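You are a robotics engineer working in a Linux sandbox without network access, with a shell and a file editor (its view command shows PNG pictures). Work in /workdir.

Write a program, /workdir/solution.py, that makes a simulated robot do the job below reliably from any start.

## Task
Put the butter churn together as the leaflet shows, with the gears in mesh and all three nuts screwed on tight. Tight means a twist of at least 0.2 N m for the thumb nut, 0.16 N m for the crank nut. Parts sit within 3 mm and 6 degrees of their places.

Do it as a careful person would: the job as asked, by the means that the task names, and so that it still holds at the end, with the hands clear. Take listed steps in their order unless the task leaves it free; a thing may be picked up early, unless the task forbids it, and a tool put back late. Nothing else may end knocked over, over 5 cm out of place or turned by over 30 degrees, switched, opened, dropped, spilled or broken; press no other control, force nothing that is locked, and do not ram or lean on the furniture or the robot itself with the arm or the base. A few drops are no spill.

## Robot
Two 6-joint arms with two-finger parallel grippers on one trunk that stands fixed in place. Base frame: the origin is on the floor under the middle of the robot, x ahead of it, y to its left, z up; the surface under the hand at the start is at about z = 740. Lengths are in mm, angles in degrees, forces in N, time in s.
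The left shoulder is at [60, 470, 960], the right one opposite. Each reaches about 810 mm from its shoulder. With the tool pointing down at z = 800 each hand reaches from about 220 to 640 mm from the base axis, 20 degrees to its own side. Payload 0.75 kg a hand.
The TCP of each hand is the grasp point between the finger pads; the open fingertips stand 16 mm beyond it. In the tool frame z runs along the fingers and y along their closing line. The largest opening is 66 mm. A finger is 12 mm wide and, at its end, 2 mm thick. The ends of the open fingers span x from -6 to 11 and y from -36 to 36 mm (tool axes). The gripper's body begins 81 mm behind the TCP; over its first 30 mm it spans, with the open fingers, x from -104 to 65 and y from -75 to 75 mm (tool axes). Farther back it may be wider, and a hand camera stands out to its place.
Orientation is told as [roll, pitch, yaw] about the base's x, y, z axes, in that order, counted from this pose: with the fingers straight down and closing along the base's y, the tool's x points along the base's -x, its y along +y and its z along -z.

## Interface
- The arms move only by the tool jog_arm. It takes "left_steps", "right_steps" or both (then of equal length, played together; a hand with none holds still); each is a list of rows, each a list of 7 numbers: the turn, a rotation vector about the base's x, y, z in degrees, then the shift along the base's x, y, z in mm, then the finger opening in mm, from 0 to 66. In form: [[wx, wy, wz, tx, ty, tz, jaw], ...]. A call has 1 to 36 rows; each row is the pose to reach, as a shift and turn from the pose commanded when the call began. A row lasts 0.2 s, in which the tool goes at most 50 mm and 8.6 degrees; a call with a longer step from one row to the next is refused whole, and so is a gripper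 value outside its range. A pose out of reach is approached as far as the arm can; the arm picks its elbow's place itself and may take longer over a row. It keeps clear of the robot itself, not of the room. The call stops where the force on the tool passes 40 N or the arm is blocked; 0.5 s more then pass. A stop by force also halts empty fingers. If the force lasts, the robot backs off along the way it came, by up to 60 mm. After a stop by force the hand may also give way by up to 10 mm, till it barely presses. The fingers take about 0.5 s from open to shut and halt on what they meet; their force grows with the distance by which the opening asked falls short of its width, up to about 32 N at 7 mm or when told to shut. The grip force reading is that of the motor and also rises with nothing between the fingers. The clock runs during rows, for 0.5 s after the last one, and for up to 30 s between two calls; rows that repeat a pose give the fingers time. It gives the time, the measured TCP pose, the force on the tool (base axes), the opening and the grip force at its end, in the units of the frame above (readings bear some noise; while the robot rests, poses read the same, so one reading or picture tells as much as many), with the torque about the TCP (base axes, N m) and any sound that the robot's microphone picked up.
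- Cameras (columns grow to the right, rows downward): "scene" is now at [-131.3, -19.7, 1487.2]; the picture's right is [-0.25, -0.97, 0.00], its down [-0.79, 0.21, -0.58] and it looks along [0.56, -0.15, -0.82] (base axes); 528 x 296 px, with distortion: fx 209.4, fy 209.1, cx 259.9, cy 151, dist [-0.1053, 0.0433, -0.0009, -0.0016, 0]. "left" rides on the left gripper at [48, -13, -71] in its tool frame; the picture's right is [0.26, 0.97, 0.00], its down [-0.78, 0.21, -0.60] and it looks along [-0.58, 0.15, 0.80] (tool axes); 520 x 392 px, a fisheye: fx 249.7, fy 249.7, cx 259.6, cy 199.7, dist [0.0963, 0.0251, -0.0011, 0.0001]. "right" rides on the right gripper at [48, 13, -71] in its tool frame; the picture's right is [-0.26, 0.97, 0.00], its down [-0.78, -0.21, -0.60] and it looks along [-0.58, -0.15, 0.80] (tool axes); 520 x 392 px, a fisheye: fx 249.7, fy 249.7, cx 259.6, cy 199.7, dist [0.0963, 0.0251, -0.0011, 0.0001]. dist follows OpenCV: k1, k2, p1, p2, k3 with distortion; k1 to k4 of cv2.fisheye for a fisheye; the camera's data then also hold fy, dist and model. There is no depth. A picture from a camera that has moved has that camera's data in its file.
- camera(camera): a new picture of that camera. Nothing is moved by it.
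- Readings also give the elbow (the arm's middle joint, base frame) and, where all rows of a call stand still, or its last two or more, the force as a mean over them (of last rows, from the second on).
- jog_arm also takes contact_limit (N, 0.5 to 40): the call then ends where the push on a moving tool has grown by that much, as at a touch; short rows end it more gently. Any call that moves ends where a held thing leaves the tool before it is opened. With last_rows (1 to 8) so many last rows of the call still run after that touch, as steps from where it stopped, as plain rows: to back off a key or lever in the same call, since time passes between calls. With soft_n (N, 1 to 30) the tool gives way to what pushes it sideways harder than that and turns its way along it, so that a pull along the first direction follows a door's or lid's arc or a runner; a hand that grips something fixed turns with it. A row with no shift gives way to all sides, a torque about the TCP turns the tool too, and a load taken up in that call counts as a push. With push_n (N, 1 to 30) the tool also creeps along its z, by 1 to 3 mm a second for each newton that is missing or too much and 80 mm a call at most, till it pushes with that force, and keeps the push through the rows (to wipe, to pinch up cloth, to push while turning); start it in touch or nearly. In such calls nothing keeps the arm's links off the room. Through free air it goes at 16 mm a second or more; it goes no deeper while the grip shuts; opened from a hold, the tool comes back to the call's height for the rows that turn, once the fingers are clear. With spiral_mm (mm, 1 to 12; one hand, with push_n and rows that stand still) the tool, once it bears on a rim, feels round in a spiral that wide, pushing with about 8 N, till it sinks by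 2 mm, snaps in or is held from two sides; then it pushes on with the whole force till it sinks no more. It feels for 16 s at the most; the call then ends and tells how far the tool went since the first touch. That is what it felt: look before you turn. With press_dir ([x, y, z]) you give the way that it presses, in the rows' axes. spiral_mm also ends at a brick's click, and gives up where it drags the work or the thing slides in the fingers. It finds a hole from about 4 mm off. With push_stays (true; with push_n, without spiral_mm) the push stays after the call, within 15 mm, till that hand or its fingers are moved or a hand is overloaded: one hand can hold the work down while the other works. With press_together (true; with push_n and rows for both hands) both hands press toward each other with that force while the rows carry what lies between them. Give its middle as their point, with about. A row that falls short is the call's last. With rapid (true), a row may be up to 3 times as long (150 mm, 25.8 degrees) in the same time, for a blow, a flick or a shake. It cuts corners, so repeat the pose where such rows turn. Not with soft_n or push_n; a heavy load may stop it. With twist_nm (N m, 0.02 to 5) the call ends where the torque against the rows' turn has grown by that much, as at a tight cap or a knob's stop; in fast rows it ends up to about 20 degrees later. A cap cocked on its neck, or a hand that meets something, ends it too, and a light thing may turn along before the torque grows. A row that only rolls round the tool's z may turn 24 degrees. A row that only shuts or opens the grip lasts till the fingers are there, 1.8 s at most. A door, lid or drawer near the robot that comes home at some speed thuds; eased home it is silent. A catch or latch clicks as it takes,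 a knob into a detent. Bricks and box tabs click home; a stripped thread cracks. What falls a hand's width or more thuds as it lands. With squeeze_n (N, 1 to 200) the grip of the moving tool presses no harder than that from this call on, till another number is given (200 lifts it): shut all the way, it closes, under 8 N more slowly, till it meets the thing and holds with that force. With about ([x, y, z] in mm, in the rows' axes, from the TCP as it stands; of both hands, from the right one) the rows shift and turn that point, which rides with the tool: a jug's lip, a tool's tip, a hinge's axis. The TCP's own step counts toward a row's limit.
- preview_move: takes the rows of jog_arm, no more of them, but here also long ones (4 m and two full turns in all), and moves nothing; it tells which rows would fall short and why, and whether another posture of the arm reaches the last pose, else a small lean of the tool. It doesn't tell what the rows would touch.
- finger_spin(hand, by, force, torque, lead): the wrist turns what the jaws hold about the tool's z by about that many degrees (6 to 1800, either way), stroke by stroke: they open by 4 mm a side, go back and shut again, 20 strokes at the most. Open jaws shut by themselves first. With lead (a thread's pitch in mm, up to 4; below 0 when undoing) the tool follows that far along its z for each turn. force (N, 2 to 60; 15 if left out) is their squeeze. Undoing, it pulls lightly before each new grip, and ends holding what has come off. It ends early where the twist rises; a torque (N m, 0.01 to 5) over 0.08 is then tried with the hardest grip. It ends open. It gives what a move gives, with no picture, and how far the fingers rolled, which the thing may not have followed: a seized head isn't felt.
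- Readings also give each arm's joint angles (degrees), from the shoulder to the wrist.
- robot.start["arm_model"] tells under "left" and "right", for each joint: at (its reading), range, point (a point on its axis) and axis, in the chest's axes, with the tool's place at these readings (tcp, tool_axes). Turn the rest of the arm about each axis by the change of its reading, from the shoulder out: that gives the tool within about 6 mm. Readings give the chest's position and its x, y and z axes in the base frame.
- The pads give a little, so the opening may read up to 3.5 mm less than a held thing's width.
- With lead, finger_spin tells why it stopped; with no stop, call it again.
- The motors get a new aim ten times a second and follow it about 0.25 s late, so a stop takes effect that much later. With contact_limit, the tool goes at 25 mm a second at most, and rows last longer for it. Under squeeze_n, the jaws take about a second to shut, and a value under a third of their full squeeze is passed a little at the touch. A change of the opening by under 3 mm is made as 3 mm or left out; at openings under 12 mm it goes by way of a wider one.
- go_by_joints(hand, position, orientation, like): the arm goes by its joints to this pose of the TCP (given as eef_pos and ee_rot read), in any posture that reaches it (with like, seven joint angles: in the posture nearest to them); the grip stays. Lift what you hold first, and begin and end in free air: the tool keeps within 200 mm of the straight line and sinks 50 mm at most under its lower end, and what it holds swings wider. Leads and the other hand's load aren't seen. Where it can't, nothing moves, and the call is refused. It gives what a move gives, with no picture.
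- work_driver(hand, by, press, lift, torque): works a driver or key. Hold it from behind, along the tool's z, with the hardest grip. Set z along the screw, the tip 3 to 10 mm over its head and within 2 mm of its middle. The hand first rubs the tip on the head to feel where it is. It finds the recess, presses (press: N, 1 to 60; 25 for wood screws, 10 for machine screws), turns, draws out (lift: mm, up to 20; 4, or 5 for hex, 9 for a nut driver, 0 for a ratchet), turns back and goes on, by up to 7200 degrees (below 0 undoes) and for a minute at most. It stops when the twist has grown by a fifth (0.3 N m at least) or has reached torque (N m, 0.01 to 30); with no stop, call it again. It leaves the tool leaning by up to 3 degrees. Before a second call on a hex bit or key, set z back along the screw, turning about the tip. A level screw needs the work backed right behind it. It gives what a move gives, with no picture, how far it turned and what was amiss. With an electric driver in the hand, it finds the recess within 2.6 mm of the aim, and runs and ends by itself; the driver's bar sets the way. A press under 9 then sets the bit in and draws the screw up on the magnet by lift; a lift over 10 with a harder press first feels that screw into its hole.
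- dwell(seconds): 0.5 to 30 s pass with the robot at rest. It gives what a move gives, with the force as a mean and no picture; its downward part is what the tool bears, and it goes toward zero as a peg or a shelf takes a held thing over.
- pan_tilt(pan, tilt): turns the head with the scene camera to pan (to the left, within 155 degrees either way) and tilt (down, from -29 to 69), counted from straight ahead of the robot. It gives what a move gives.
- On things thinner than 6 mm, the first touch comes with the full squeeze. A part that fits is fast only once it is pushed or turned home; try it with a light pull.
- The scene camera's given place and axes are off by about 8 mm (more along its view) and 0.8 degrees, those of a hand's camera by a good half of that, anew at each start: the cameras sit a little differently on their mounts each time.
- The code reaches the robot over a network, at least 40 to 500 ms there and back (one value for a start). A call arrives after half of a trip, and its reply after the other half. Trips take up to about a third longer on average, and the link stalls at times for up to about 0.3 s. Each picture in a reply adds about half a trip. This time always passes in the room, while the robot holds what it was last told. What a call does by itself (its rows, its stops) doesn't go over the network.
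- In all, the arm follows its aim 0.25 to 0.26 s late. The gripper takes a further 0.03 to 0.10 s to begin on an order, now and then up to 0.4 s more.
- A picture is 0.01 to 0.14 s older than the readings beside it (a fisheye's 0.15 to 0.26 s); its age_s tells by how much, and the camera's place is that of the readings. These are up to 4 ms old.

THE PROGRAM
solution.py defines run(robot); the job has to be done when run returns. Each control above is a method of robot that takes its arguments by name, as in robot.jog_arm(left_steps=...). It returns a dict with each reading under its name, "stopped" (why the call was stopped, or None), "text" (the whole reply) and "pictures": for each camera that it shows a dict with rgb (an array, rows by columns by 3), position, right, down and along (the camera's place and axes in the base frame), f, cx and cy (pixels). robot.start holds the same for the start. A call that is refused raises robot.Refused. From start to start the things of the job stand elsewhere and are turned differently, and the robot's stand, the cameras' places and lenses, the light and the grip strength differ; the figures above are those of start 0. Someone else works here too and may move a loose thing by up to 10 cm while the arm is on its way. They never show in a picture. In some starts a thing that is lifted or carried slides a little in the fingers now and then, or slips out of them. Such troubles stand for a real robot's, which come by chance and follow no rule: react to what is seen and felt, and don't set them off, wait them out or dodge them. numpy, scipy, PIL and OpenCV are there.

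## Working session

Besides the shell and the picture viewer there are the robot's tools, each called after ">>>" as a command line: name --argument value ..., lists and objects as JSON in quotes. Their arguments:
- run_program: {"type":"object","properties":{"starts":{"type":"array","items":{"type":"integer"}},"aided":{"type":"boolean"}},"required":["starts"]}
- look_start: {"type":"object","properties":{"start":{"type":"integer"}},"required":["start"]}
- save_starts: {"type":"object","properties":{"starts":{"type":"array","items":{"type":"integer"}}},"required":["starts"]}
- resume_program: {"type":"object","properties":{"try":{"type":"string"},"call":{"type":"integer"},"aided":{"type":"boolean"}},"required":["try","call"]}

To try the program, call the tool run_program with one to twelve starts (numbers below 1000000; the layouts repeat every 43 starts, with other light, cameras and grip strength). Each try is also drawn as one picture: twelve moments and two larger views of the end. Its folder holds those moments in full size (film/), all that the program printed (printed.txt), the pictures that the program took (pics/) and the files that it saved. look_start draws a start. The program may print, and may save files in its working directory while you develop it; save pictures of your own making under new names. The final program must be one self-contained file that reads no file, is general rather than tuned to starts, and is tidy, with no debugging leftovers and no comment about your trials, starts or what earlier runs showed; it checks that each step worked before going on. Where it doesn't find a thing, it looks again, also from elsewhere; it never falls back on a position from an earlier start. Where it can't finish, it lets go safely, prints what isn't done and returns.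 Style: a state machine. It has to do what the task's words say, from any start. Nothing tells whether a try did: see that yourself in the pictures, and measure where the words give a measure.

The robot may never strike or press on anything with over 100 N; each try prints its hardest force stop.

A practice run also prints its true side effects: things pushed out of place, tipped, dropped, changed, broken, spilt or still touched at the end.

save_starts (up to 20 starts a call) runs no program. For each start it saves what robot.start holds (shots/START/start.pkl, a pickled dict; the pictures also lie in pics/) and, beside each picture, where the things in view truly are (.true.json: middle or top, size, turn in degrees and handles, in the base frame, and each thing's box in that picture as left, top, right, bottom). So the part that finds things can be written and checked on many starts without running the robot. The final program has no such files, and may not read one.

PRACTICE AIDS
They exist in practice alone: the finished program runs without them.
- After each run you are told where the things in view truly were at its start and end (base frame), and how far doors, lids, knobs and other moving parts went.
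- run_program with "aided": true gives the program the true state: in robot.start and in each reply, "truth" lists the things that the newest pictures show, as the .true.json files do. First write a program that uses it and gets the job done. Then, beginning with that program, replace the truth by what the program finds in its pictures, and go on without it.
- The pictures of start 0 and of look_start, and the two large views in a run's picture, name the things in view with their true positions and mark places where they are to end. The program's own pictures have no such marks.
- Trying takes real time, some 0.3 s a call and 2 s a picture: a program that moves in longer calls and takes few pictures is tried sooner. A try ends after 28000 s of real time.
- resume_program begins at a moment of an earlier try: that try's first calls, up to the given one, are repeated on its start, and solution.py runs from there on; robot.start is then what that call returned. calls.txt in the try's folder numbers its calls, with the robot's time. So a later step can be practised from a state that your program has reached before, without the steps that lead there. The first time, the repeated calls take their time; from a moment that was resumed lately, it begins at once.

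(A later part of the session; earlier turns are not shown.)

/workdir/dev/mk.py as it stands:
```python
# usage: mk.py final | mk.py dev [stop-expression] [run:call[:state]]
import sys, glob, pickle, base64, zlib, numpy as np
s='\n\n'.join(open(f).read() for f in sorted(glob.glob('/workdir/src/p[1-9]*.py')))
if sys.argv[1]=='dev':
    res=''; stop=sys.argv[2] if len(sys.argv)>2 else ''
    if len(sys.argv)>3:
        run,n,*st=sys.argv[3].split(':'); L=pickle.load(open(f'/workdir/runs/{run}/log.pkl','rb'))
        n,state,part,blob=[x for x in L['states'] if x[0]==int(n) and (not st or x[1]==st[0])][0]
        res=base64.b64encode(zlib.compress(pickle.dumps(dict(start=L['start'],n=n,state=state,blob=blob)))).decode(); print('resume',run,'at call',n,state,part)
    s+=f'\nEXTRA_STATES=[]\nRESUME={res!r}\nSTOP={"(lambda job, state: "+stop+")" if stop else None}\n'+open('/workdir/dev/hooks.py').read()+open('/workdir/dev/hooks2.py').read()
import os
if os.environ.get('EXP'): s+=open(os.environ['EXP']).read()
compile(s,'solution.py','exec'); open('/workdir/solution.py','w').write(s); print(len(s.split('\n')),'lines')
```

```bash
cd /workdir/dev; python3 mk.py final; python3 unused.py; awk 'length>120' ../solution.py | head; wc ../solution.py; sed -n 1,80p ../solution.py
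```

```text
2322 lines
{}
wood 434 ['g']
white 438 ['g']
['run']
  2321  13855 114290 ../solution.py
"""Puts the butter churn together as its leaflet shows.

The job is a state machine (class Job). It finds the frame and by it calibrates both arms, surveys the table, and
draws the frame to where both hands reach it from above. Then, for each part in the leaflet's order:

    aim -> find -> pick -> put_on -> (screw) -> inspect

Things are found by fitting models of their shapes to the edges in the cameras' pictures. A step that did not work
raises Trouble, which leads to 'recover' and another try, and after too many of them to 'give_up'.

Lengths are in mm, angles in degrees and twists in N m; a pose is a 4 by 4 matrix.
"""

import functools
import itertools
from collections import Counter, namedtuple

import cv2
import numpy as np
from scipy.ndimage import maximum_filter1d
from scipy.spatial.transform import Rotation

UP = np.array([0.0, 0.0, 1.0])
DOWN = np.diag([-1.0, 1.0, -1.0])


# ---------------------------------------------------------------- poses

def turn(vector):
    """Rotation matrix of a rotation vector in degrees."""
    return cv2.Rodrigues(np.radians(np.asarray(vector, float)))[0]


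def turn_of(matrix):
    return Rotation.from_matrix(matrix).as_rotvec(degrees=True)


def pose(place=(0, 0, 0), axes=None):
    T = np.eye(4)
    T[:3, 3] = place
    if axes is not None:
        T[:3, :3] = axes
    return T


def upright(x, y, z, yaw=0.0):
    return pose((x, y, z), turn((0, 0, yaw)))


def nudge(step):
    """Small pose from three shifts and three turns."""
    return pose(step[:3], turn(step[3:]))


def step_of(T):
    return np.r_[T[:3, 3], turn_of(T[:3, :3])]


def inv(T):
    return pose(-T[:3, :3].T @ T[:3, 3], T[:3, :3].T)


def apply(T, points):
    return np.asarray(points, float) @ T[:3, :3].T + T[:3, 3]


def carry_over(T):
    """Matrix that restates a small step, given in the axes of T, in the outer axes."""
    R = T[:3, :3]
    return np.block([[R, np.radians(np.cross(T[:3, 3], R.T).T)], [np.zeros((3, 3)), R]])


def spread(*deviations, about=(0, 0, 0)):
    """Covariance of a step, from its deviations in shift and in turn about a point."""
    lever = carry_over(pose(about))
    return lever @ np.diag(np.square(np.array(deviations, float))) @ lever.T


def shifted(T, shift):
    return pose(T[:3, 3] + np.asarray(shift, float), T[:3, :3])
```

```bash
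cd /workdir; grep -n -i -E "truth|debug|trial|start [0-9]|run [0-9]|open\(|pickle|imwrite|TODO|XXX|earlier|sim" solution.py | head -40; grep -n "print(" solution.py; grep -n "^import\|^from" solution.py
```

```text
2030:                print(f'{state.__name__}: {trouble}')
2317:        print('Not in place: ' + ', '.join(missing) + '.' if missing else 'The churn is put together.')
14:import functools
15:import itertools
16:from collections import Counter, namedtuple
18:import cv2
19:import numpy as np
20:from scipy.ndimage import maximum_filter1d
21:from scipy.spatial.transform import Rotation
```

```bash
cd /workdir; python3 -c "
import ast,sys
src=open('solution.py').read(); ast.parse(src)
import importlib.util
sp=importlib.util.spec_from_file_location('s','solution.py'); m=importlib.util.module_from_spec(sp); sp.loader.exec_module(m); print(m.run)
"; python3 -m pyflakes solution.py 2>&1 | head; sed -n 1985,2321p solution.py; cp solution.py dev/final_v1.py
```

```text
<function run at 0x7feb355c07c0>
python3.13: No module named pyflakes
        most, borne = 0.0, 0
        while (most < nut.thread.twist and borne < 70 and self.joints[5] < STROKE - 12
               and self.opening > nut.grip.width - 2):
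            step = 2.5 if most > 0.1 else 6
            self.roll(step, axis=PAD_MIDDLE)
            most = max(most, np.median(self.idle_twists) - self.twist)
            borne += step * (most > 0.1)
            nut.turned += step
        return most

    def tighten(self, nut):
        for _ in range(3):
            self.run_down(nut)
            twist = self.wrench(nut)
            if twist > nut.thread.needed + 0.02:
                break
        self.release(nut.grip.opening - 4)
        if twist < nut.thread.needed:
            raise Trouble(f'the {nut.name} is not tight yet')


# ---------------------------------------------------------------- the job

PATIENCE = 6
FRAME_VIEWS = [(317, 0, 0, 5.0), (283, 30, 0, 2.0), (254, 5, 55, 1.5), (254, 5, -55, 1.5)]
SURVEYS = [[(300, 160, 20), (540, 160, -20), (500, 280, -40), (380, 340, -40)],
           [(460, 40, 0), (300, 220, 40), (560, 430, 40), (300, 460, 0)]]


class Job:
    """The state machine: each state is a method that gives the next one."""

    def __init__(self, robot):
        self.robot, self.bench = robot, Bench()
        self.hands = {side: Hand(robot, side, self.bench) for side in ('left', 'right')}
        self.hand, self.part = None, None
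        self.sightings, self.marks = [], []
        self.surveys, self.setbacks = 0, Counter()

    def run(self):
        state = self.start
        while state is not None:
            try:
                state = state()
            except (Trouble, self.robot.Refused, ValueError, cv2.error) as trouble:
                print(f'{state.__name__}: {trouble}')
                self.setbacks[self.part] += 1
                if state == self.give_up:
                    state = self.let_go
                elif state == self.let_go:
                    state = self.report
                else:
                    state = self.recover if self.setbacks[self.part] <= PATIENCE else self.give_up

    def park(self, but=None):
        for hand in self.hands.values():
            if hand.side != but:
                hand.park()

    def use(self, side):
        """Makes one hand the working one, with the other out of its way."""
        self.park(but=side)
        self.hand = self.hands[side]
        return self.hand

    def drawn_in(self):
        frame = self.bench.frame
        return apart(frame.pose, self.bench.lane()[-1]) < 25 or any(part.local is not None for part in self.bench.parts)

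    def frame_from_above(self):
        """The frame's pose as the head's camera shows it."""
        frame = self.bench.frame
        for pan, tilt in ((0, 48), (25, 55), (-25, 55)):
            self.robot.pan_tilt(pan=pan, tilt=tilt)
            picture = Picture(self.robot.camera(camera='scene')['pictures']['scene'])
            picture.camera = picture.told
            spots = self.bench.table_spots(picture, 7.0, 1200)
            spots = spots[np.abs(spots[:, 1] - 12 * pan) < 300]
            for merit, T in sweep(picture, frame.shape, green, spots, [upright(0, 0, 0, yaw) for yaw in frame.yaws], 1):
                if merit > 0.45:
                    return T
        raise Trouble('the frame is not to be seen')

    def study_frame(self, hand, sightings, marks):
        """Looks at the frame from several sides, and after each picture works out the arms' errors anew."""
        frame, count = self.bench.frame, 0
        for distance, lean, roll, _ in FRAME_VIEWS:
            picture = hand.view(apply(frame.pose, (0, 0, 50)), distance, lean, roll, gauge=True)
            doubt = FRAME_VIEWS[count][3]
            fit = self.bench.measure(picture, frame, frame.pose, spread(8, 8, 0.3, 0.2, 0.2, 5),
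                                     spread(*[3 * doubt] * 3, *[doubt] * 3), twins=not sightings)
            if fit.support > 0.5:
                count += 1
                sightings.append((hand, picture.joints, fit, len(marks) - 1))
                marks[-1][2] = yaw_of(fit.seen)
                marks[:] = calibrate(list(self.hands.values()), sightings, marks)
                self.bench.move_churn(upright(*marks[-1][:2], TABLE, marks[-1][2]))
        return count

    def move_together(self, goals):
        count = int(max(apart(hand.pose, goal) for hand, goal in goals.items()) / 10) + 2
        aims = {hand: [hand.aim(*row) for row in zip(*hand.course([hand.pose, goal], eased(count)))]
                for hand, goal in goals.items()}
        reply = self.robot.jog_arm(**{hand.side + '_steps': hand.rows_for(rows) for hand, rows in aims.items()})
        for hand, rows in aims.items():
            hand.account(reply, rows[-1])
        if reply['stopped']:
            raise Trouble(f'the frame does not come along: {reply["stopped"]}')

    def behold(self, part, height=0.0):
        """Makes sure by sight that a part is on the churn, so high above its seat."""
        hand, bench = self.use(part.side), self.bench
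        for roll in (None, 40, -40):
            picture = hand.snap() if roll is None else hand.view(apply(part.pose, part.shape.heart), 170, roll=roll)
            hand.see_churn(picture, part.seat.guide)
            fit = bench.measure(picture, part, raised(part.pose, height), spread(2, 2, 3, 1.5, 1.5, 3))
            error = apply(inv(bench.frame.pose), fit.seen[:3, 3]) - part.place
            if fit.good and norm(error[:2]) < 5 and -6 < error[2] - height < part.seat.proud:
                return bench.mount(part, fit.seen)
        part.local, part.pose, part.sure = None, fit.seen, fit.good
        part.misses.append((part.pose, part.pose))
        raise Trouble(f'the {part.name} does not sit in its place')

    # -- states

    def start(self):
        self.park()
        return self.choose

    def choose(self):
        """Picks the next thing to do. Parts that lie in the frame's way are moved before it is drawn in."""
        bench = self.bench
        self.part = next((part for part in bench.parts if not part.done), None)
        if self.part is None:
            return self.finish
        if not bench.frame.sure:
            return self.locate
        if not self.surveys or self.part.pose is None:
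            return self.survey
        if not self.drawn_in():
            lane = bench.lane()
            self.part = next((part for part in bench.loose()
                              if part.pose is not None and bench.hinders(part, part.pose, lane)), None)
            return self.draw_in if self.part is None else self.find
        if self.part.local is not None:
            return self.resume if self.part.thread else self.inspect
        return self.aim

    def locate(self):
        """Finds the frame, and by it the arms' own errors."""
        self.park()
        first = self.frame_from_above()
        self.bench.move_churn(first)
        sightings, marks = list(self.sightings), [*self.marks, np.r_[first[:2, 3], yaw_of(first)]]
        counts = []
        for hand in self.hands.values():
            counts.append(self.study_frame(hand, sightings, marks))
            hand.park()
        if min(counts) < 2 or apart(self.frame_from_above(), first) > 15:
            calibrate(list(self.hands.values()), self.sightings, self.marks)
            raise Trouble('the frame was not seen in one place throughout')
        self.sightings, self.marks = sightings, marks
        self.bench.frame.sure, self.bench.middle = True, marks[0][1]
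        return self.choose

    def survey(self):
        """Looks over the whole table for the loose parts and the trays, with the hands turned differently each time."""
        loose, twist = self.bench.loose(), (0, 25, -25)[self.surveys % 3]
        for part in loose:
            part.sure = False
        pictures, things = [], [*self.bench.trays, *loose]
        for places, perhaps_upset, least in zip(SURVEYS, ((), loose), (1.0, 0.85)):
            for hand in self.hands.values():
                self.use(hand.side)
                for x, y, roll in places:
                    place = (x, self.bench.middle + hand.sign * y, TABLE)
                    pictures.append(self.bench.blank_churn(hand.view(place, 330, roll=hand.sign * roll + twist)))
            self.bench.discover(pictures, things, perhaps_upset, least)
            if all(thing.sure for thing in things):
                break
        self.surveys += 1
        for part in loose:
            part.pose = part.pose if part.sure else None
        if self.part.pose is None:
            raise Trouble(f'the {self.part.name} is not to be seen')
        return self.choose

    def draw_in(self):
        """Slides the frame by its posts to where both hands reach it from above. The hands toe in, to stay apart."""
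        frame, lane = self.bench.frame, self.bench.lane()
        posts = sorted((POST, POST * (1, -1)), key=lambda post: -apply(frame.pose, (*post, 0))[1])
        for hand, post in zip(self.hands.values(), posts):
            yaws = [-hand.sign * toe_in - yaw_of(frame.pose) for toe_in in (32, 40)]
            grasp = hand.best_grasp(frame, Grip(post, 88, POST_TOP, 46, 11.0, 26, yaws))
            if grasp.tool is None:
                raise Trouble(f'the {hand.side} hand cannot reach the frame')
            hand.reach_for(grasp)
        frame.sure = False
        for hand in self.hands.values():
            hand.clasp('post', 11.0)
        start = upright(*frame.pose[:2, 3], TABLE, yaw_of(frame.pose))
        holds = {hand: inv(start) @ hand.pose for hand in self.hands.values()}
        for T in lane:
            self.move_together({hand: shifted(T, (-6, 0, 0)) @ hold for hand, hold in holds.items()})
            self.bench.move_churn(T)
        for hand in self.hands.values():
            hand.grip(46)
        for hand in self.hands.values():
            hand.release(46)
        return self.choose

    def aim(self):
        """Sees, with an empty hand, just how the things sit that the next part has to fit."""
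        bench, part, seat = self.bench, self.part, self.part.seat
        hand = self.use(part.side)
        picture = hand.view(apply(bench.frame.pose, (*part.place[:2], STUD_TOP)), 140)
        if not hand.see_churn(picture, 'frame') and not hand.see_churn(picture, seat.guide):
            bench.frame.sure = False
            raise Trouble('the churn is not where it was')
        for name in dict.fromkeys([seat.guide, seat.on] + ['small gear'] * (part.name == 'large gear')):
            if name != 'frame':
                bench.remount(picture, bench.named[name], seat.guide)
        if part.thread and seat.on == 'bridge':
            bench.find_stud(picture, part)
        return self.find

    def find(self):
        """Looks at the part and its neighbours from above, and round about if it is gone."""
        part = self.part
        hand = self.use(part.side)
        place = apply(part.pose, part.shape.heart)
        for distance, roll in ((250, 0), (330, 50), (330, -50)):
            self.bench.review(self.bench.blank_churn(hand.view(place, distance, roll=roll)), part)
            if part.sure:
                return self.pick
        part.pose = None
        raise Trouble(f'the {part.name} is gone from its place')

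    def pick(self):
        """Takes the part with its own hand, or with the other one to bring it nearer."""
        part = self.part
        for side in sorted(self.hands, key=lambda side: side != part.side):
            grasp = self.hands[side].best_grasp(part, part.best_grip)
            if grasp.tool is not None:
                part.misses.append((part.pose, part.pose @ grasp.tool))
                self.use(side).pick_up(grasp)
                part.misses.pop()
                return self.put_on if self.drawn_in() else self.set_aside
        part.misses.append((part.pose, part.pose))
        raise Trouble(f'no hand can take the {part.name} where it is')

    def set_aside(self):
        """Puts the part down where it is in nobody's way and easy to take."""
        self.hand.set_down(self.hand.free_spot(self.hands[self.part.side], self.bench.lane()))
        return self.choose

    def put_on(self):
        """Puts the part on the churn; one that is held badly for that is set down and taken anew."""
        hand, part = self.hand, self.part
        seat = hand.best_seat() if hand.side == part.side else None
        if seat is None:
            self.setbacks[part] += 0.5
            return self.set_aside
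        hand.hover(seat)
        if part.thread:
            hand.start_thread(seat)
            return self.screw
        hand.lower(seat)
        hand.release(part.grip.opening - 2)
        self.bench.mount(part, part.pose)
        return self.inspect

    def resume(self):
        """Brings the fingers back around a nut that is on its stud."""
        hand, nut = self.use(self.part.side), self.part
        if not hand.see_churn(hand.view(apply(nut.pose, nut.shape.heart), 140), nut.seat.guide):
            self.bench.frame.sure = False
            raise Trouble('the churn is not where it was')
        self.behold(nut, nut.still_to_go)
        hand.jaw = nut.grip.opening - 4
        hand.go(hand.around(nut, 30))
        hand.travel(hand.around(nut, 3), 10)
        return self.screw

    def screw(self):
        """Runs the nut down its thread and tightens it."""
        self.hand.tighten(self.part)
        return self.inspect

    def inspect(self):
        """Checks that the part sits in its place."""
        self.behold(self.part)
        self.part.done = True
        return self.choose

    def recover(self):
        """Gets both hands into free air after a setback. A held part is tried again and taken anew by turns."""
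        for hand in self.hands.values():
            hand.sure = False
            if hand.dropped:
                part, hand.cargo = hand.cargo, None
                below = apply(hand.pose, part.held[:3, 3])[:2]
                part.pose, part.held, part.sure = upright(*below, self.bench.floor(below)), None, False
            if hand.cargo is None and hand.jaw == 0:
                hand.release(min(hand.opening + 20, OPEN))
            clear = hand.cleared(raised(hand.pose, 10))
            hand.slide(clear)
        if self.hand is not None and self.hand.cargo is not None:
            try_again = self.bench.frame.sure and self.drawn_in() and self.setbacks[self.part] % 2
            return self.put_on if try_again else self.set_aside
        return self.choose

    def give_up(self):
        """Puts down what is held."""
        if self.hand is not None and self.hand.cargo is not None and not self.hand.dropped:
            self.hand.slide(self.hand.cleared(self.hand.pose))
            self.set_aside()
        return self.let_go

    def let_go(self):
        """Opens the hands that are still shut."""
        for hand in self.hands.values():
            if hand.jaw == 0:
                hand.release(min(hand.opening + 20, OPEN))
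        return self.finish()

    def finish(self):
        self.park()
        return self.report

    def report(self):
        missing = [part.name for part in self.bench.parts if not part.done]
        print('Not in place: ' + ', '.join(missing) + '.' if missing else 'The churn is put together.')


def run(robot):
    Job(robot).run()
```

>>> run_program --starts '[30,31,32,33,34,35,36,37,38,39]' --aided false

```text
start 30: the program ran to its end; ended at 1129 s after 683 calls; force stops 0; side effects: none; picture: runs/070_start30/film.png
truly, at the start (base frame, mm): churn frame middle [530.0, 34.0, 814.0], turned -86.0 degrees; churn jar middle [591.0, 201.0, 796.0], turned -90.0 degrees; churn paddle middle [569.0, 483.0, 817.0], turned 21.0 degrees; churn lid middle [589.0, 334.0, 759.0], turned -90.0 degrees; churn bridge middle [578.0, -180.0, 768.0], turned -90.0 degrees; small gear middle [657.0, -213.0, 748.0], turned -92.0 degrees; large gear middle [456.0, -128.0, 760.0], turned -90.0 degrees; crank middle [433.0, -258.0, 763.0], turned -90.0 degrees; thumb nut middle [577.0, -319.0, 753.0], turned 104.0 degrees; thumb nut middle [491.0, -280.0, 753.0], turned 25.0 degrees; crank nut middle [498.0, -230.0, 755.0], turned -90.0 degrees; coffee jug middle [627.0, 700.0, 975.0], turned 0.0 degrees; tablet dish middle [490.0, 895.0, 910.0], turned 180.0 degrees; enamel tray middle [518.0, -210.0, 747.0], turned -90.0 degrees; right buffet top drawer middle [575.0, 900.0, 776.0], slid to 0.0 (shut 0.0, open 290.0); radio volume knob middle [749.0, 688.0, 956.0], turned to 0.0 degrees (shut 0.0, open 270.0)
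truly, at the end (base frame, mm): churn frame middle [299.0, -39.0, 814.0], turned -96.0 degrees; churn jar middle [298.0, -40.0, 802.0], turned -138.0 degrees; churn paddle middle [299.0, -40.0, 829.0], turned -48.0 degrees; churn lid middle [299.0, -40.0, 859.0], turned -137.0 degrees; churn bridge middle [289.0, -38.0, 895.0], turned -96.0 degrees; small gear middle [299.0, -40.0, 890.0], turned 42.0 degrees; large gear middle [257.0, -35.0, 895.0], turned -80.0 degrees; crank middle [257.0, -38.0, 919.0], turned -80.0 degrees; thumb nut middle [327.0, 22.0, 888.0], turned -131.0 degrees; thumb nut middle [314.0, -105.0, 888.0], turned -85.0 degrees; crank nut middle [257.0, -34.0, 919.0], turned -101.0 degrees; enamel tray middle [517.0, -210.0, 747.0], turned -90.0 degrees; enamel tray middle [589.0, 320.0, 750.0], turned -90.0 degrees; coffee jug middle [627.0, 700.0, 975.0], turned 0.0 degrees
truly, parts that move: right buffet top drawer slides from 0 (shut) to 290 (open) mm: 0 at the start, 0 to 0 on the way, 0 at the end; radio volume knob turns from 0 (shut) to 270 (open) degrees: 0 at the start, 0 to 0 on the way, 0 at the end; radio tuning knob turns from 0 (shut) to 270 (open) degrees: 0 at the start, 0 to 0 on the way, 0 at the end
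The churn is put together.

start 31: the program ran to its end; ended at 1261 s after 780 calls; force stops 0; side effects: none; picture: runs/070_start31/film.png
truly, at the start (base frame, mm): churn frame middle [530.0, -69.0, 814.0], turned -89.0 degrees; churn jar middle [591.0, 101.0, 796.0], turned -90.0 degrees; churn paddle middle [570.0, 333.0, 817.0], turned 88.0 degrees; churn lid middle [589.0, 234.0, 759.0], turned -90.0 degrees; churn bridge middle [578.0, -280.0, 768.0], turned -90.0 degrees; small gear middle [538.0, -212.0, 754.0], turned -90.0 degrees; large gear middle [456.0, -228.0, 760.0], turned -90.0 degrees; crank middle [433.0, -358.0, 763.0], turned -90.0 degrees; thumb nut middle [578.0, -425.0, 753.0], turned 46.0 degrees; thumb nut middle [491.0, -409.0, 753.0], turned -178.0 degrees; crank nut middle [485.0, -325.0, 755.0], turned -9.0 degrees; enamel tray middle [518.0, -310.0, 747.0], turned -90.0 degrees
truly, at the end (base frame, mm): churn frame middle [289.0, -60.0, 814.0], turned -90.0 degrees; churn jar middle [290.0, -61.0, 802.0], turned -107.0 degrees; churn paddle middle [290.0, -61.0, 829.0], turned 30.0 degrees; churn lid middle [290.0, -61.0, 859.0], turned -142.0 degrees; churn bridge middle [280.0, -61.0, 895.0], turned -90.0 degrees; small gear middle [290.0, -62.0, 890.0], turned -150.0 degrees; large gear middle [247.0, -61.0, 895.0], turned -68.0 degrees; crank middle [248.0, -64.0, 919.0], turned -67.0 degrees; thumb nut middle [311.0, 4.0, 888.0], turned 109.0 degrees; thumb nut middle [311.0, -124.0, 888.0], turned 125.0 degrees; crank nut middle [247.0, -61.0, 919.0], turned 3.0 degrees; enamel tray middle [518.0, -310.0, 747.0], turned -90.0 degrees; coffee jug middle [627.0, 600.0, 975.0], turned 0.0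 degrees; enamel tray middle [589.0, 220.0, 750.0], turned -90.0 degrees
truly, parts that move: radio tuning knob turns from 0 (shut) to 270 (open) degrees: 0 at the start, 0 to 0 on the way, 0 at the end; radio volume knob turns from 0 (shut) to 270 (open) degrees: 0 at the start, 0 to 0 on the way, 0 at the end
put_on: the bridge has caught on something and tipped in the fingers
put_on: the large gear stays 26 mm above its seat
The churn is put together.

start 32: the program ran to its end; ended at 1112 s after 667 calls; force stops 0; side effects: none; picture: runs/070_start32/film.png
truly, at the start (base frame, mm): churn frame middle [533.0, -65.0, 814.0], turned -90.0 degrees; churn jar middle [591.0, 101.0, 796.0], turned -90.0 degrees; churn paddle middle [604.0, 374.0, 817.0], turned 41.0 degrees; churn lid middle [589.0, 234.0, 759.0], turned -90.0 degrees; churn bridge middle [578.0, -280.0, 768.0], turned -90.0 degrees; small gear middle [538.0, -212.0, 754.0], turned -90.0 degrees; large gear middle [456.0, -228.0, 760.0], turned -90.0 degrees; crank middle [310.0, -376.0, 757.0], turned 151.0 degrees; thumb nut middle [614.0, -413.0, 753.0], turned -165.0 degrees; thumb nut middle [490.0, -389.0, 753.0], turned 47.0 degrees; crank nut middle [447.0, -340.0, 755.0], turned -173.0 degrees; enamel tray middle [518.0, -310.0, 747.0], turned -90.0 degrees; butter churn leaflet middle [748.0, -60.0, 873.0], turned -90.0 degrees
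truly, at the end (base frame, mm): churn frame middle [285.0, -58.0, 814.0], turned -89.0 degrees; churn jar middle [286.0, -59.0, 802.0], turned -98.0 degrees; churn paddle middle [286.0, -59.0, 829.0], turned -18.0 degrees; churn lid middle [286.0, -59.0, 859.0], turned -131.0 degrees; churn bridge middle [275.0, -58.0, 895.0], turned -89.0 degrees; small gear middle [286.0, -59.0, 890.0], turned -108.0 degrees; large gear middle [243.0, -59.0, 895.0], turned -71.0 degrees; crank middle [239.0, -61.0, 919.0], turned -160.0 degrees; thumb nut middle [306.0, 6.0, 888.0], turned -144.0 degrees; thumb nut middle [308.0, -122.0, 888.0], turned -53.0 degrees; crank nut middle [243.0, -59.0, 919.0], turned -136.0 degrees; enamel tray middle [518.0, -310.0, 747.0], turned -90.0 degrees; coffee jug middle [627.0, 600.0, 975.0], turned 0.0 degrees; enamel tray middle [588.0, 220.0, 750.0], turned -90.0 degrees
truly, parts that move: radio tuning knob turns from 0 (shut) to 270 (open) degrees: 0 at the start, 0 to 0 on the way, 0 at the end; radio volume knob turns from 0 (shut) to 270 (open) degrees: 0 at the start, 0 to 0 on the way, 0 at the end
The churn is put together.

start 33: the program ran to its end; ended at 1437 s after 683 calls; force stops 0; side effects: none; picture: runs/070_start33/film.png
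truly, at the start (base frame, mm): churn frame middle [523.0, -60.0, 814.0], turned -90.0 degrees; churn jar middle [591.0, 101.0, 796.0], turned -90.0 degrees; churn paddle middle [589.0, 348.0, 817.0], turned -90.0 degrees; churn lid middle [589.0, 234.0, 759.0], turned -90.0 degrees; churn bridge middle [578.0, -280.0, 768.0], turned -90.0 degrees; small gear middle [538.0, -212.0, 754.0], turned -90.0 degrees; large gear middle [456.0, -228.0, 760.0], turned -90.0 degrees; crank middle [284.0, -319.0, 757.0], turned -63.0 degrees; thumb nut middle [607.0, -391.0, 753.0], turned -55.0 degrees; thumb nut middle [551.0, -418.0, 753.0], turned -24.0 degrees; crank nut middle [480.0, -383.0, 755.0], turned 174.0 degrees; tablet dish middle [490.0, 795.0, 910.0], turned 180.0 degrees; coffee jug middle [627.0, 600.0, 975.0], turned 0.0 degrees; enamel tray middle [518.0, -310.0, 747.0], turned -90.0 degrees; right buffet top drawer middle [575.0, 800.0, 776.0], slid to 0.0 (shut 0.0, open 290.0); radio volume knob middle [749.0, 588.0, 956.0], turned to 0.0 degrees (shut 0.0, open 270.0)
truly, at the end (base frame, mm): churn frame middle [290.0, -55.0, 814.0], turned -90.0 degrees; churn jar middle [291.0, -55.0, 802.0], turned -101.0 degrees; churn paddle middle [291.0, -55.0, 829.0], turned -144.0 degrees; churn lid middle [291.0, -56.0, 859.0], turned -138.0 degrees; churn bridge middle [281.0, -55.0, 895.0], turned -90.0 degrees; small gear middle [291.0, -56.0, 890.0], turned -144.0 degrees; large gear middle [249.0, -55.0, 895.0], turned -79.0 degrees; crank middle [250.0, -58.0, 919.0], turned -79.0 degrees; thumb nut middle [312.0, -119.0, 888.0], turned -153.0 degrees; thumb nut middle [312.0, 9.0, 888.0], turned -120.0 degrees; crank nut middle [248.0, -55.0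, 919.0], turned 175.0 degrees; enamel tray middle [518.0, -310.0, 747.0], turned -90.0 degrees; coffee jug middle [627.0, 600.0, 975.0], turned 0.0 degrees; enamel tray middle [589.0, 220.0, 750.0], turned -90.0 degrees; radio tuning knob middle [749.0, 541.0, 956.0], turned to 0.0 degrees (shut 0.0, open 270.0)
truly, parts that move: right buffet top drawer slides from 0 (shut) to 290 (open) mm: 0 at the start, 0 to 0 on the way, 0 at the end; radio volume knob turns from 0 (shut) to 270 (open) degrees: 0 at the start, 0 to 0 on the way, 0 at the end; radio tuning knob turns from 0 (shut) to 270 (open) degrees: 0 at the start, 0 to 0 on the way, 0 at the end
The churn is put together.

start 34: the program ran to its end; ended at 1335 s after 683 calls; force stops 0; side effects: none; picture: runs/070_start34/film.png
truly, at the start (base frame, mm): churn frame middle [523.0, -10.0, 814.0], turned -90.0 degrees; churn jar middle [591.0, 151.0, 796.0], turned -90.0 degrees; churn paddle middle [608.0, 417.0, 817.0], turned 6.0 degrees; churn lid middle [589.0, 284.0, 759.0], turned -90.0 degrees; churn bridge middle [578.0, -230.0, 768.0], turned -90.0 degrees; small gear middle [538.0, -162.0, 754.0], turned -90.0 degrees; large gear middle [456.0, -178.0, 760.0], turned -90.0 degrees; crank middle [303.0, -326.0, 757.0], turned -38.0 degrees; thumb nut middle [593.0, -358.0, 753.0], turned -90.0 degrees; thumb nut middle [481.0, -332.0, 753.0], turned 13.0 degrees; crank nut middle [528.0, -371.0, 755.0], turned -94.0 degrees; tablet dish middle [490.0, 845.0, 910.0], turned 180.0 degrees; coffee jug middle [627.0, 650.0, 975.0], turned 0.0 degrees; right buffet top drawer middle [575.0, 850.0, 776.0], slid to 0.0 (shut 0.0, open 290.0); enamel tray middle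 [518.0, -260.0, 747.0], turned -90.0 degrees; radio volume knob middle [749.0, 638.0, 956.0], turned to 0.0 degrees (shut 0.0, open 270.0)
truly, at the end (base frame, mm): churn frame middle [287.0, -45.0, 814.0], turned -96.0 degrees; churn jar middle [286.0, -44.0, 802.0], turned -137.0 degrees; churn paddle middle [287.0, -44.0, 829.0], turned -46.0 degrees; churn lid middle [287.0, -44.0, 859.0], turned -141.0 degrees; churn bridge middle [277.0, -43.0, 895.0], turned -96.0 degrees; small gear middle [287.0, -44.0, 890.0], turned -136.0 degrees; large gear middle [245.0, -39.0, 895.0], turned -93.0 degrees; crank middle [245.0, -36.0, 919.0], turned 87.0 degrees; thumb nut middle [302.0, -111.0, 888.0], turned 178.0 degrees; thumb nut middle [315.0, 17.0, 888.0], turned -42.0 degrees; crank nut middle [245.0, -40.0, 919.0], turned -78.0 degrees; enamel tray middle [518.0, -260.0, 747.0], turned -90.0 degrees; enamel tray middle [589.0, 270.0, 750.0], turned -90.0 degrees; coffee jug middle [627.0, 650.0, 975.0], turned 0.0 degrees
truly, parts that move: right buffet top drawer slides from 0 (shut) to 290 (open) mm: 0 at the start, 0 to 0 on the way, 0 at the end; radio volume knob turns from 0 (shut) to 270 (open) degrees: 0 at the start, 0 to 0 on the way, 0 at the end; radio tuning knob turns from 0 (shut) to 270 (open) degrees: 0 at the start, 0 to 0 on the way, 0 at the end
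The churn is put together.

start 35: the program ran to its end; ended at 1282 s after 750 calls; force stops 1, the hardest at 40 N; side effects: none; picture: runs/070_start35/film.png
truly, at the start (base frame, mm): churn frame middle [523.0, -60.0, 814.0], turned -90.0 degrees; churn jar middle [591.0, 101.0, 796.0], turned -90.0 degrees; churn paddle middle [596.0, 379.0, 817.0], turned 113.0 degrees; churn lid middle [589.0, 234.0, 759.0], turned -90.0 degrees; churn bridge middle [578.0, -280.0, 768.0], turned -90.0 degrees; small gear middle [538.0, -212.0, 754.0], turned -90.0 degrees; large gear middle [456.0, -228.0, 760.0], turned -90.0 degrees; crank middle [433.0, -358.0, 763.0], turned -90.0 degrees; thumb nut middle [654.0, -399.0, 747.0], turned 11.0 degrees; thumb nut middle [528.0, -408.0, 753.0], turned -90.0 degrees; crank nut middle [479.0, -308.0, 755.0], turned 50.0 degrees; enamel tray middle [518.0, -310.0, 747.0], turned -90.0 degrees; enamel tray middle [589.0, 220.0, 750.0], turned -90.0 degrees; butter churn leaflet middle [748.0, -60.0, 873.0], turned -90.0 degrees
truly, at the end (base frame, mm): churn frame middle [281.0, -60.0, 814.0], turned -89.0 degrees; churn jar middle [281.0, -58.0, 802.0], turned -101.0 degrees; churn paddle middle [281.0, -59.0, 829.0], turned 53.0 degrees; churn lid middle [281.0, -58.0, 859.0], turned -134.0 degrees; churn bridge middle [271.0, -60.0, 895.0], turned -89.0 degrees; small gear middle [281.0, -59.0, 890.0], turned -127.0 degrees; large gear middle [239.0, -60.0, 895.0], turned -71.0 degrees; crank middle [241.0, -63.0, 919.0], turned -71.0 degrees; thumb nut middle [302.0, 4.0, 888.0], turned -23.0 degrees; thumb nut middle [304.0, -124.0, 888.0], turned 132.0 degrees; crank nut middle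 [239.0, -60.0, 919.0], turned 55.0 degrees; enamel tray middle [518.0, -310.0, 747.0], turned -90.0 degrees; coffee jug middle [627.0, 600.0, 975.0], turned 0.0 degrees; enamel tray middle [589.0, 220.0, 750.0], turned -90.0 degrees
truly, parts that move: radio tuning knob turns from 0 (shut) to 270 (open) degrees: 0 at the start, 0 to 0 on the way, 0 at the end; radio volume knob turns from 0 (shut) to 270 (open) degrees: 0 at the start, 0 to 0 on the way, 0 at the end
put_on: the right arm was stopped: stopped in row 3 (right hand): the force on the tool passed its limit at 40 N (the readings are from after the stop); the commanded pose is now the measured one
The churn is put together.

start 36: the program ran to its end; ended at 1280 s after 709 calls; force stops 0; side effects: none; picture: runs/070_start36/film.png
truly, at the start (base frame, mm): churn frame middle [523.0, -60.0, 814.0], turned -90.0 degrees; churn jar middle [591.0, 101.0, 796.0], turned -90.0 degrees; churn paddle middle [589.0, 348.0, 817.0], turned -90.0 degrees; churn lid middle [589.0, 234.0, 759.0], turned -90.0 degrees; churn bridge middle [578.0, -280.0, 768.0], turned -90.0 degrees; small gear middle [538.0, -212.0, 754.0], turned -90.0 degrees; large gear middle [456.0, -228.0, 760.0], turned -90.0 degrees; crank middle [433.0, -358.0, 763.0], turned -90.0 degrees; thumb nut middle [656.0, -371.0, 747.0], turned 137.0 degrees; thumb nut middle [571.0, -385.0, 753.0], turned 96.0 degrees; crank nut middle [492.0, -299.0, 755.0], turned -177.0 degrees; enamel tray middle [518.0, -310.0, 747.0], turned -90.0 degrees
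truly, at the end (base frame, mm): churn frame middle [292.0, -58.0, 814.0], turned -91.0 degrees; churn jar middle [293.0, -60.0, 802.0], turned -109.0 degrees; churn paddle middle [292.0, -59.0, 829.0], turned -141.0 degrees; churn lid middle [293.0, -59.0, 859.0], turned -133.0 degrees; churn bridge middle [282.0, -58.0, 895.0], turned -91.0 degrees; small gear middle [292.0, -59.0, 890.0], turned -142.0 degrees; large gear middle [250.0, -58.0, 895.0], turned -70.0 degrees; crank middle [250.0, -61.0, 919.0], turned -69.0 degrees; thumb nut middle [315.0, 5.0, 888.0], turned 133.0 degrees; thumb nut middle [313.0, -123.0, 888.0], turned 0.0 degrees; crank nut middle [250.0, -58.0, 919.0], turned -170.0 degrees; enamel tray middle [517.0, -310.0, 747.0], turned -90.0 degrees; coffee jug middle [627.0, 600.0, 975.0], turned 0.0 degrees; enamel tray middle [589.0, 220.0, 750.0], turned -90.0 degrees
truly, parts that move: radio tuning knob turns from 0 (shut) to 270 (open) degrees: 0 at the start, 0 to 0 on the way, 0 at the end; radio volume knob turns from 0 (shut) to 270 (open) degrees: 0 at the start, 0 to 0 on the way, 0 at the end
pick: the crank is not where it was
The churn is put together.

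start 37: the program ran to its end; ended at 1270 s after 715 calls; force stops 0; side effects: none; picture: runs/070_start37/film.png
truly, at the start (base frame, mm): churn frame middle [523.0, 40.0, 814.0], turned -90.0 degrees; churn jar middle [591.0, 201.0, 796.0], turned -90.0 degrees; churn paddle middle [543.0, 463.0, 817.0], turned 55.0 degrees; churn lid middle [589.0, 334.0, 759.0], turned -90.0 degrees; churn bridge middle [578.0, -180.0, 768.0], turned -90.0 degrees; large gear middle [456.0, -128.0, 760.0], turned -90.0 degrees; crank middle [323.0, -226.0, 757.0], turned 109.0 degrees; thumb nut middle [597.0, -291.0, 753.0], turned 101.0 degrees; thumb nut middle [528.0, -308.0, 753.0], turned -90.0 degrees; crank nut middle [498.0, -262.0, 755.0], turned -140.0 degrees; coffee jug middle [627.0, 700.0, 975.0], turned 0.0 degrees; tablet dish middle [490.0, 895.0, 910.0], turned 180.0 degrees; right buffet top drawer middle [575.0, 900.0, 776.0], slid to 0.0 (shut 0.0, open 290.0); radio volume knob middle [749.0, 688.0, 956.0], turned to 0.0 degrees (shut 0.0, open 270.0); radio tuning knob middle [749.0, 641.0, 956.0], turned to 0.0 degrees (shut 0.0, open 270.0)
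truly, at the end (base frame, mm): churn frame middle [296.0, -43.0, 814.0], turned -97.0 degrees; churn jar middle [296.0, -44.0, 802.0], turned -137.0 degrees; churn paddle middle [297.0, -43.0, 829.0], turned -14.0 degrees; churn lid middle [296.0, -44.0, 859.0], turned -143.0 degrees; churn bridge middle [286.0, -41.0, 895.0], turned -98.0 degrees; small gear middle [296.0, -44.0, 890.0], turned 76.0 degrees; large gear middle [254.0, -36.0, 895.0], turned -97.0 degrees; crank middle [254.0, -39.0, 919.0], turned -97.0 degrees; thumb nut middle [309.0, -109.0, 888.0], turned 4.0 degrees; thumb nut middle [326.0, 18.0, 888.0], turned -171.0 degrees; crank nut middle [254.0, -37.0, 919.0], turned -162.0 degrees; enamel tray middle [518.0, -210.0, 747.0], turned -90.0 degrees; enamel tray middle [588.0, 320.0, 750.0], turned -90.0 degrees; coffee jug middle [627.0, 700.0, 975.0], turned 0.0 degrees
truly, parts that move: right buffet top drawer slides from 0 (shut) to 290 (open) mm: 0 at the start, 0 to 0 on the way, 0 at the end; radio volume knob turns from 0 (shut) to 270 (open) degrees: 0 at the start, 0 to 0 on the way, 0 at the end; radio tuning knob turns from 0 (shut) to 270 (open) degrees: 0 at the start, 0 to 0 on the way, 0 at the end
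pick: the fingers closed to 0 mm, not on the crank nut
The churn is put together.

start 38: the program ran to its end; ended at 1273 s after 713 calls; force stops 0; side effects: none; picture: runs/070_start38/film.png
truly, at the start (base frame, mm): churn frame middle [536.0, -63.0, 814.0], turned -92.0 degrees; churn jar middle [591.0, 101.0, 796.0], turned -90.0 degrees; churn paddle middle [607.0, 364.0, 817.0], turned -56.0 degrees; churn lid middle [589.0, 234.0, 759.0], turned -90.0 degrees; churn bridge middle [578.0, -280.0, 768.0], turned -90.0 degrees; small gear middle [538.0, -212.0, 754.0], turned -90.0 degrees; large gear middle [456.0, -228.0, 760.0], turned -90.0 degrees; crank middle [292.0, -417.0, 757.0], turned 12.0 degrees; thumb nut middle [570.0, -424.0, 753.0], turned 139.0 degrees; thumb nut middle [491.0, -405.0, 753.0], turned 167.0 degrees; crank nut middle [494.0, -354.0, 755.0], turned -80.0 degrees; enamel tray middle [518.0, -310.0, 747.0], turned -90.0 degrees
truly, at the end (base frame, mm): churn frame middle [292.0, -60.0, 814.0], turned -91.0 degrees; churn jar middle [292.0, -60.0, 802.0], turned -115.0 degrees; churn paddle middle [293.0, -60.0, 829.0], turned -106.0 degrees; churn lid middle [292.0, -59.0, 859.0], turned -130.0 degrees; churn bridge middle [283.0, -59.0, 895.0], turned -91.0 degrees; small gear middle [293.0, -60.0, 890.0], turned -107.0 degrees; large gear middle [251.0, -58.0, 895.0], turned -72.0 degrees; crank middle [250.0, -55.0, 919.0], turned 107.0 degrees; thumb nut middle [316.0, 4.0, 888.0], turned -157.0 degrees; thumb nut middle [313.0, -124.0, 888.0], turned 34.0 degrees; crank nut middle [250.0, -59.0, 919.0], turned -75.0 degrees; enamel tray middle [518.0, -310.0, 747.0], turned -90.0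 degrees; coffee jug middle [627.0, 600.0, 975.0], turned 0.0 degrees; enamel tray middle [587.0, 220.0, 750.0], turned -91.0 degrees
truly, parts that move: radio tuning knob turns from 0 (shut) to 270 (open) degrees: 0 at the start, 0 to 0 on the way, 0 at the end; radio volume knob turns from 0 (shut) to 270 (open) degrees: 0 at the start, 0 to 0 on the way, 0 at the end
pick: the bridge slipped out of the right hand
The churn is put together.

start 39: the program ran to its end; ended at 1338 s after 807 calls; force stops 0; side effects: none; picture: runs/070_start39/film.png
truly, at the start (base frame, mm): churn frame middle [523.0, 40.0, 814.0], turned -90.0 degrees; churn jar middle [591.0, 201.0, 796.0], turned -90.0 degrees; churn paddle middle [612.0, 478.0, 817.0], turned 64.0 degrees; churn lid middle [589.0, 334.0, 759.0], turned -90.0 degrees; churn bridge middle [578.0, -180.0, 768.0], turned -90.0 degrees; small gear middle [538.0, -112.0, 754.0], turned -90.0 degrees; large gear middle [456.0, -128.0, 760.0], turned -90.0 degrees; crank middle [433.0, -258.0, 763.0], turned -90.0 degrees; thumb nut middle [621.0, -312.0, 753.0], turned 180.0 degrees; thumb nut middle [517.0, -317.0, 753.0], turned 14.0 degrees; crank nut middle [498.0, -230.0, 755.0], turned -90.0 degrees; enamel tray middle [518.0, -210.0, 747.0], turned -90.0 degrees; enamel tray middle [589.0, 320.0, 750.0], turned -90.0 degrees
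truly, at the end (base frame, mm): churn frame middle [291.0, -44.0, 814.0], turned -99.0 degrees; churn jar middle [292.0, -44.0, 802.0], turned -133.0 degrees; churn paddle middle [292.0, -44.0, 829.0], turned -8.0 degrees; churn lid middle [292.0, -44.0, 859.0], turned -140.0 degrees; churn bridge middle [281.0, -42.0, 895.0], turned -99.0 degrees; small gear middle [292.0, -45.0, 890.0], turned -98.0 degrees; large gear middle [249.0, -37.0, 895.0], turned -99.0 degrees; crank middle [249.0, -40.0, 919.0], turned -99.0 degrees; thumb nut middle [322.0, 16.0, 888.0], turned 142.0 degrees; thumb nut middle [303.0, -110.0, 888.0], turned -160.0 degrees; crank nut middle [249.0, -37.0, 919.0], turned -121.0 degrees; enamel tray middle [518.0, -210.0, 747.0], turned -90.0 degrees; enamel tray middle [589.0, 320.0, 750.0], turned -90.0 degrees; coffee jug middle [627.0, 700.0, 975.0], turned 0.0 degrees
truly, parts that move: radio tuning knob turns from 0 (shut) to 270 (open) degrees: 0 at the start, 0 to 0 on the way, 0 at the end; radio volume knob turns from 0 (shut) to 270 (open) degrees: 0 at the start, 0 to 0 on the way, 0 at the end
pick: the lid is not where it was
pick: no hand can take the second thumb nut where it is
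find: the second thumb nut is gone from its place
The churn is put together.
```

View /workdir/runs/070_start31/film.png

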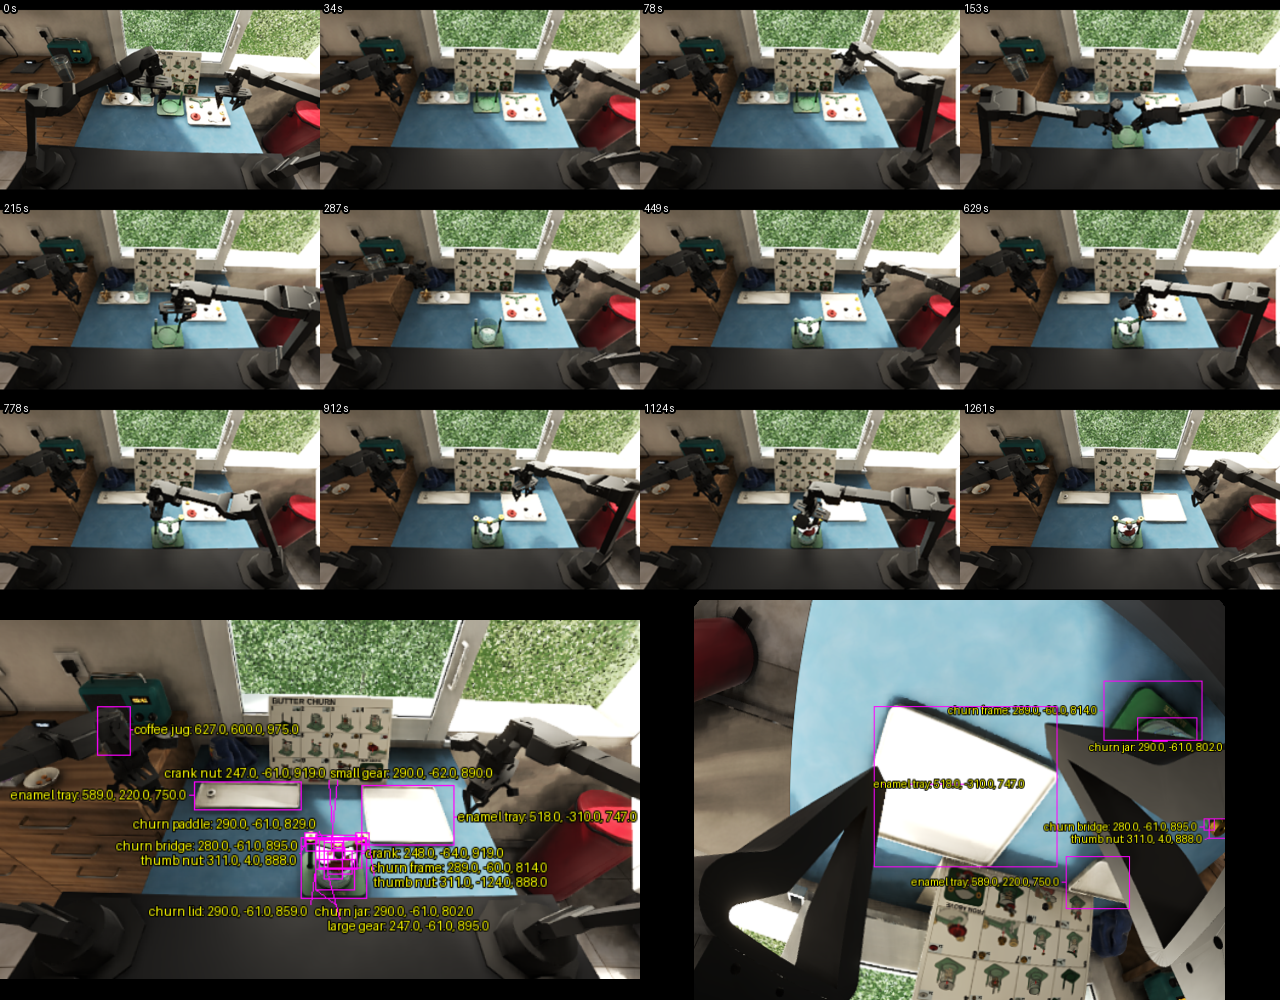

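```bash
cd /workdir; ls runs/070_start31 runs/070_start31/film
```

```text
runs/070_start31:
calls.txt
film
film.png
pics
printed.txt
solution.py

runs/070_start31/film:
00_0s.png
01_34s.png
02_78s.png
03_153s.png
04_215s.png
05_287s.png
06_449s.png
07_629s.png
08_778s.png
09_912s.png
10_1124s.png
11_1261s.png
```

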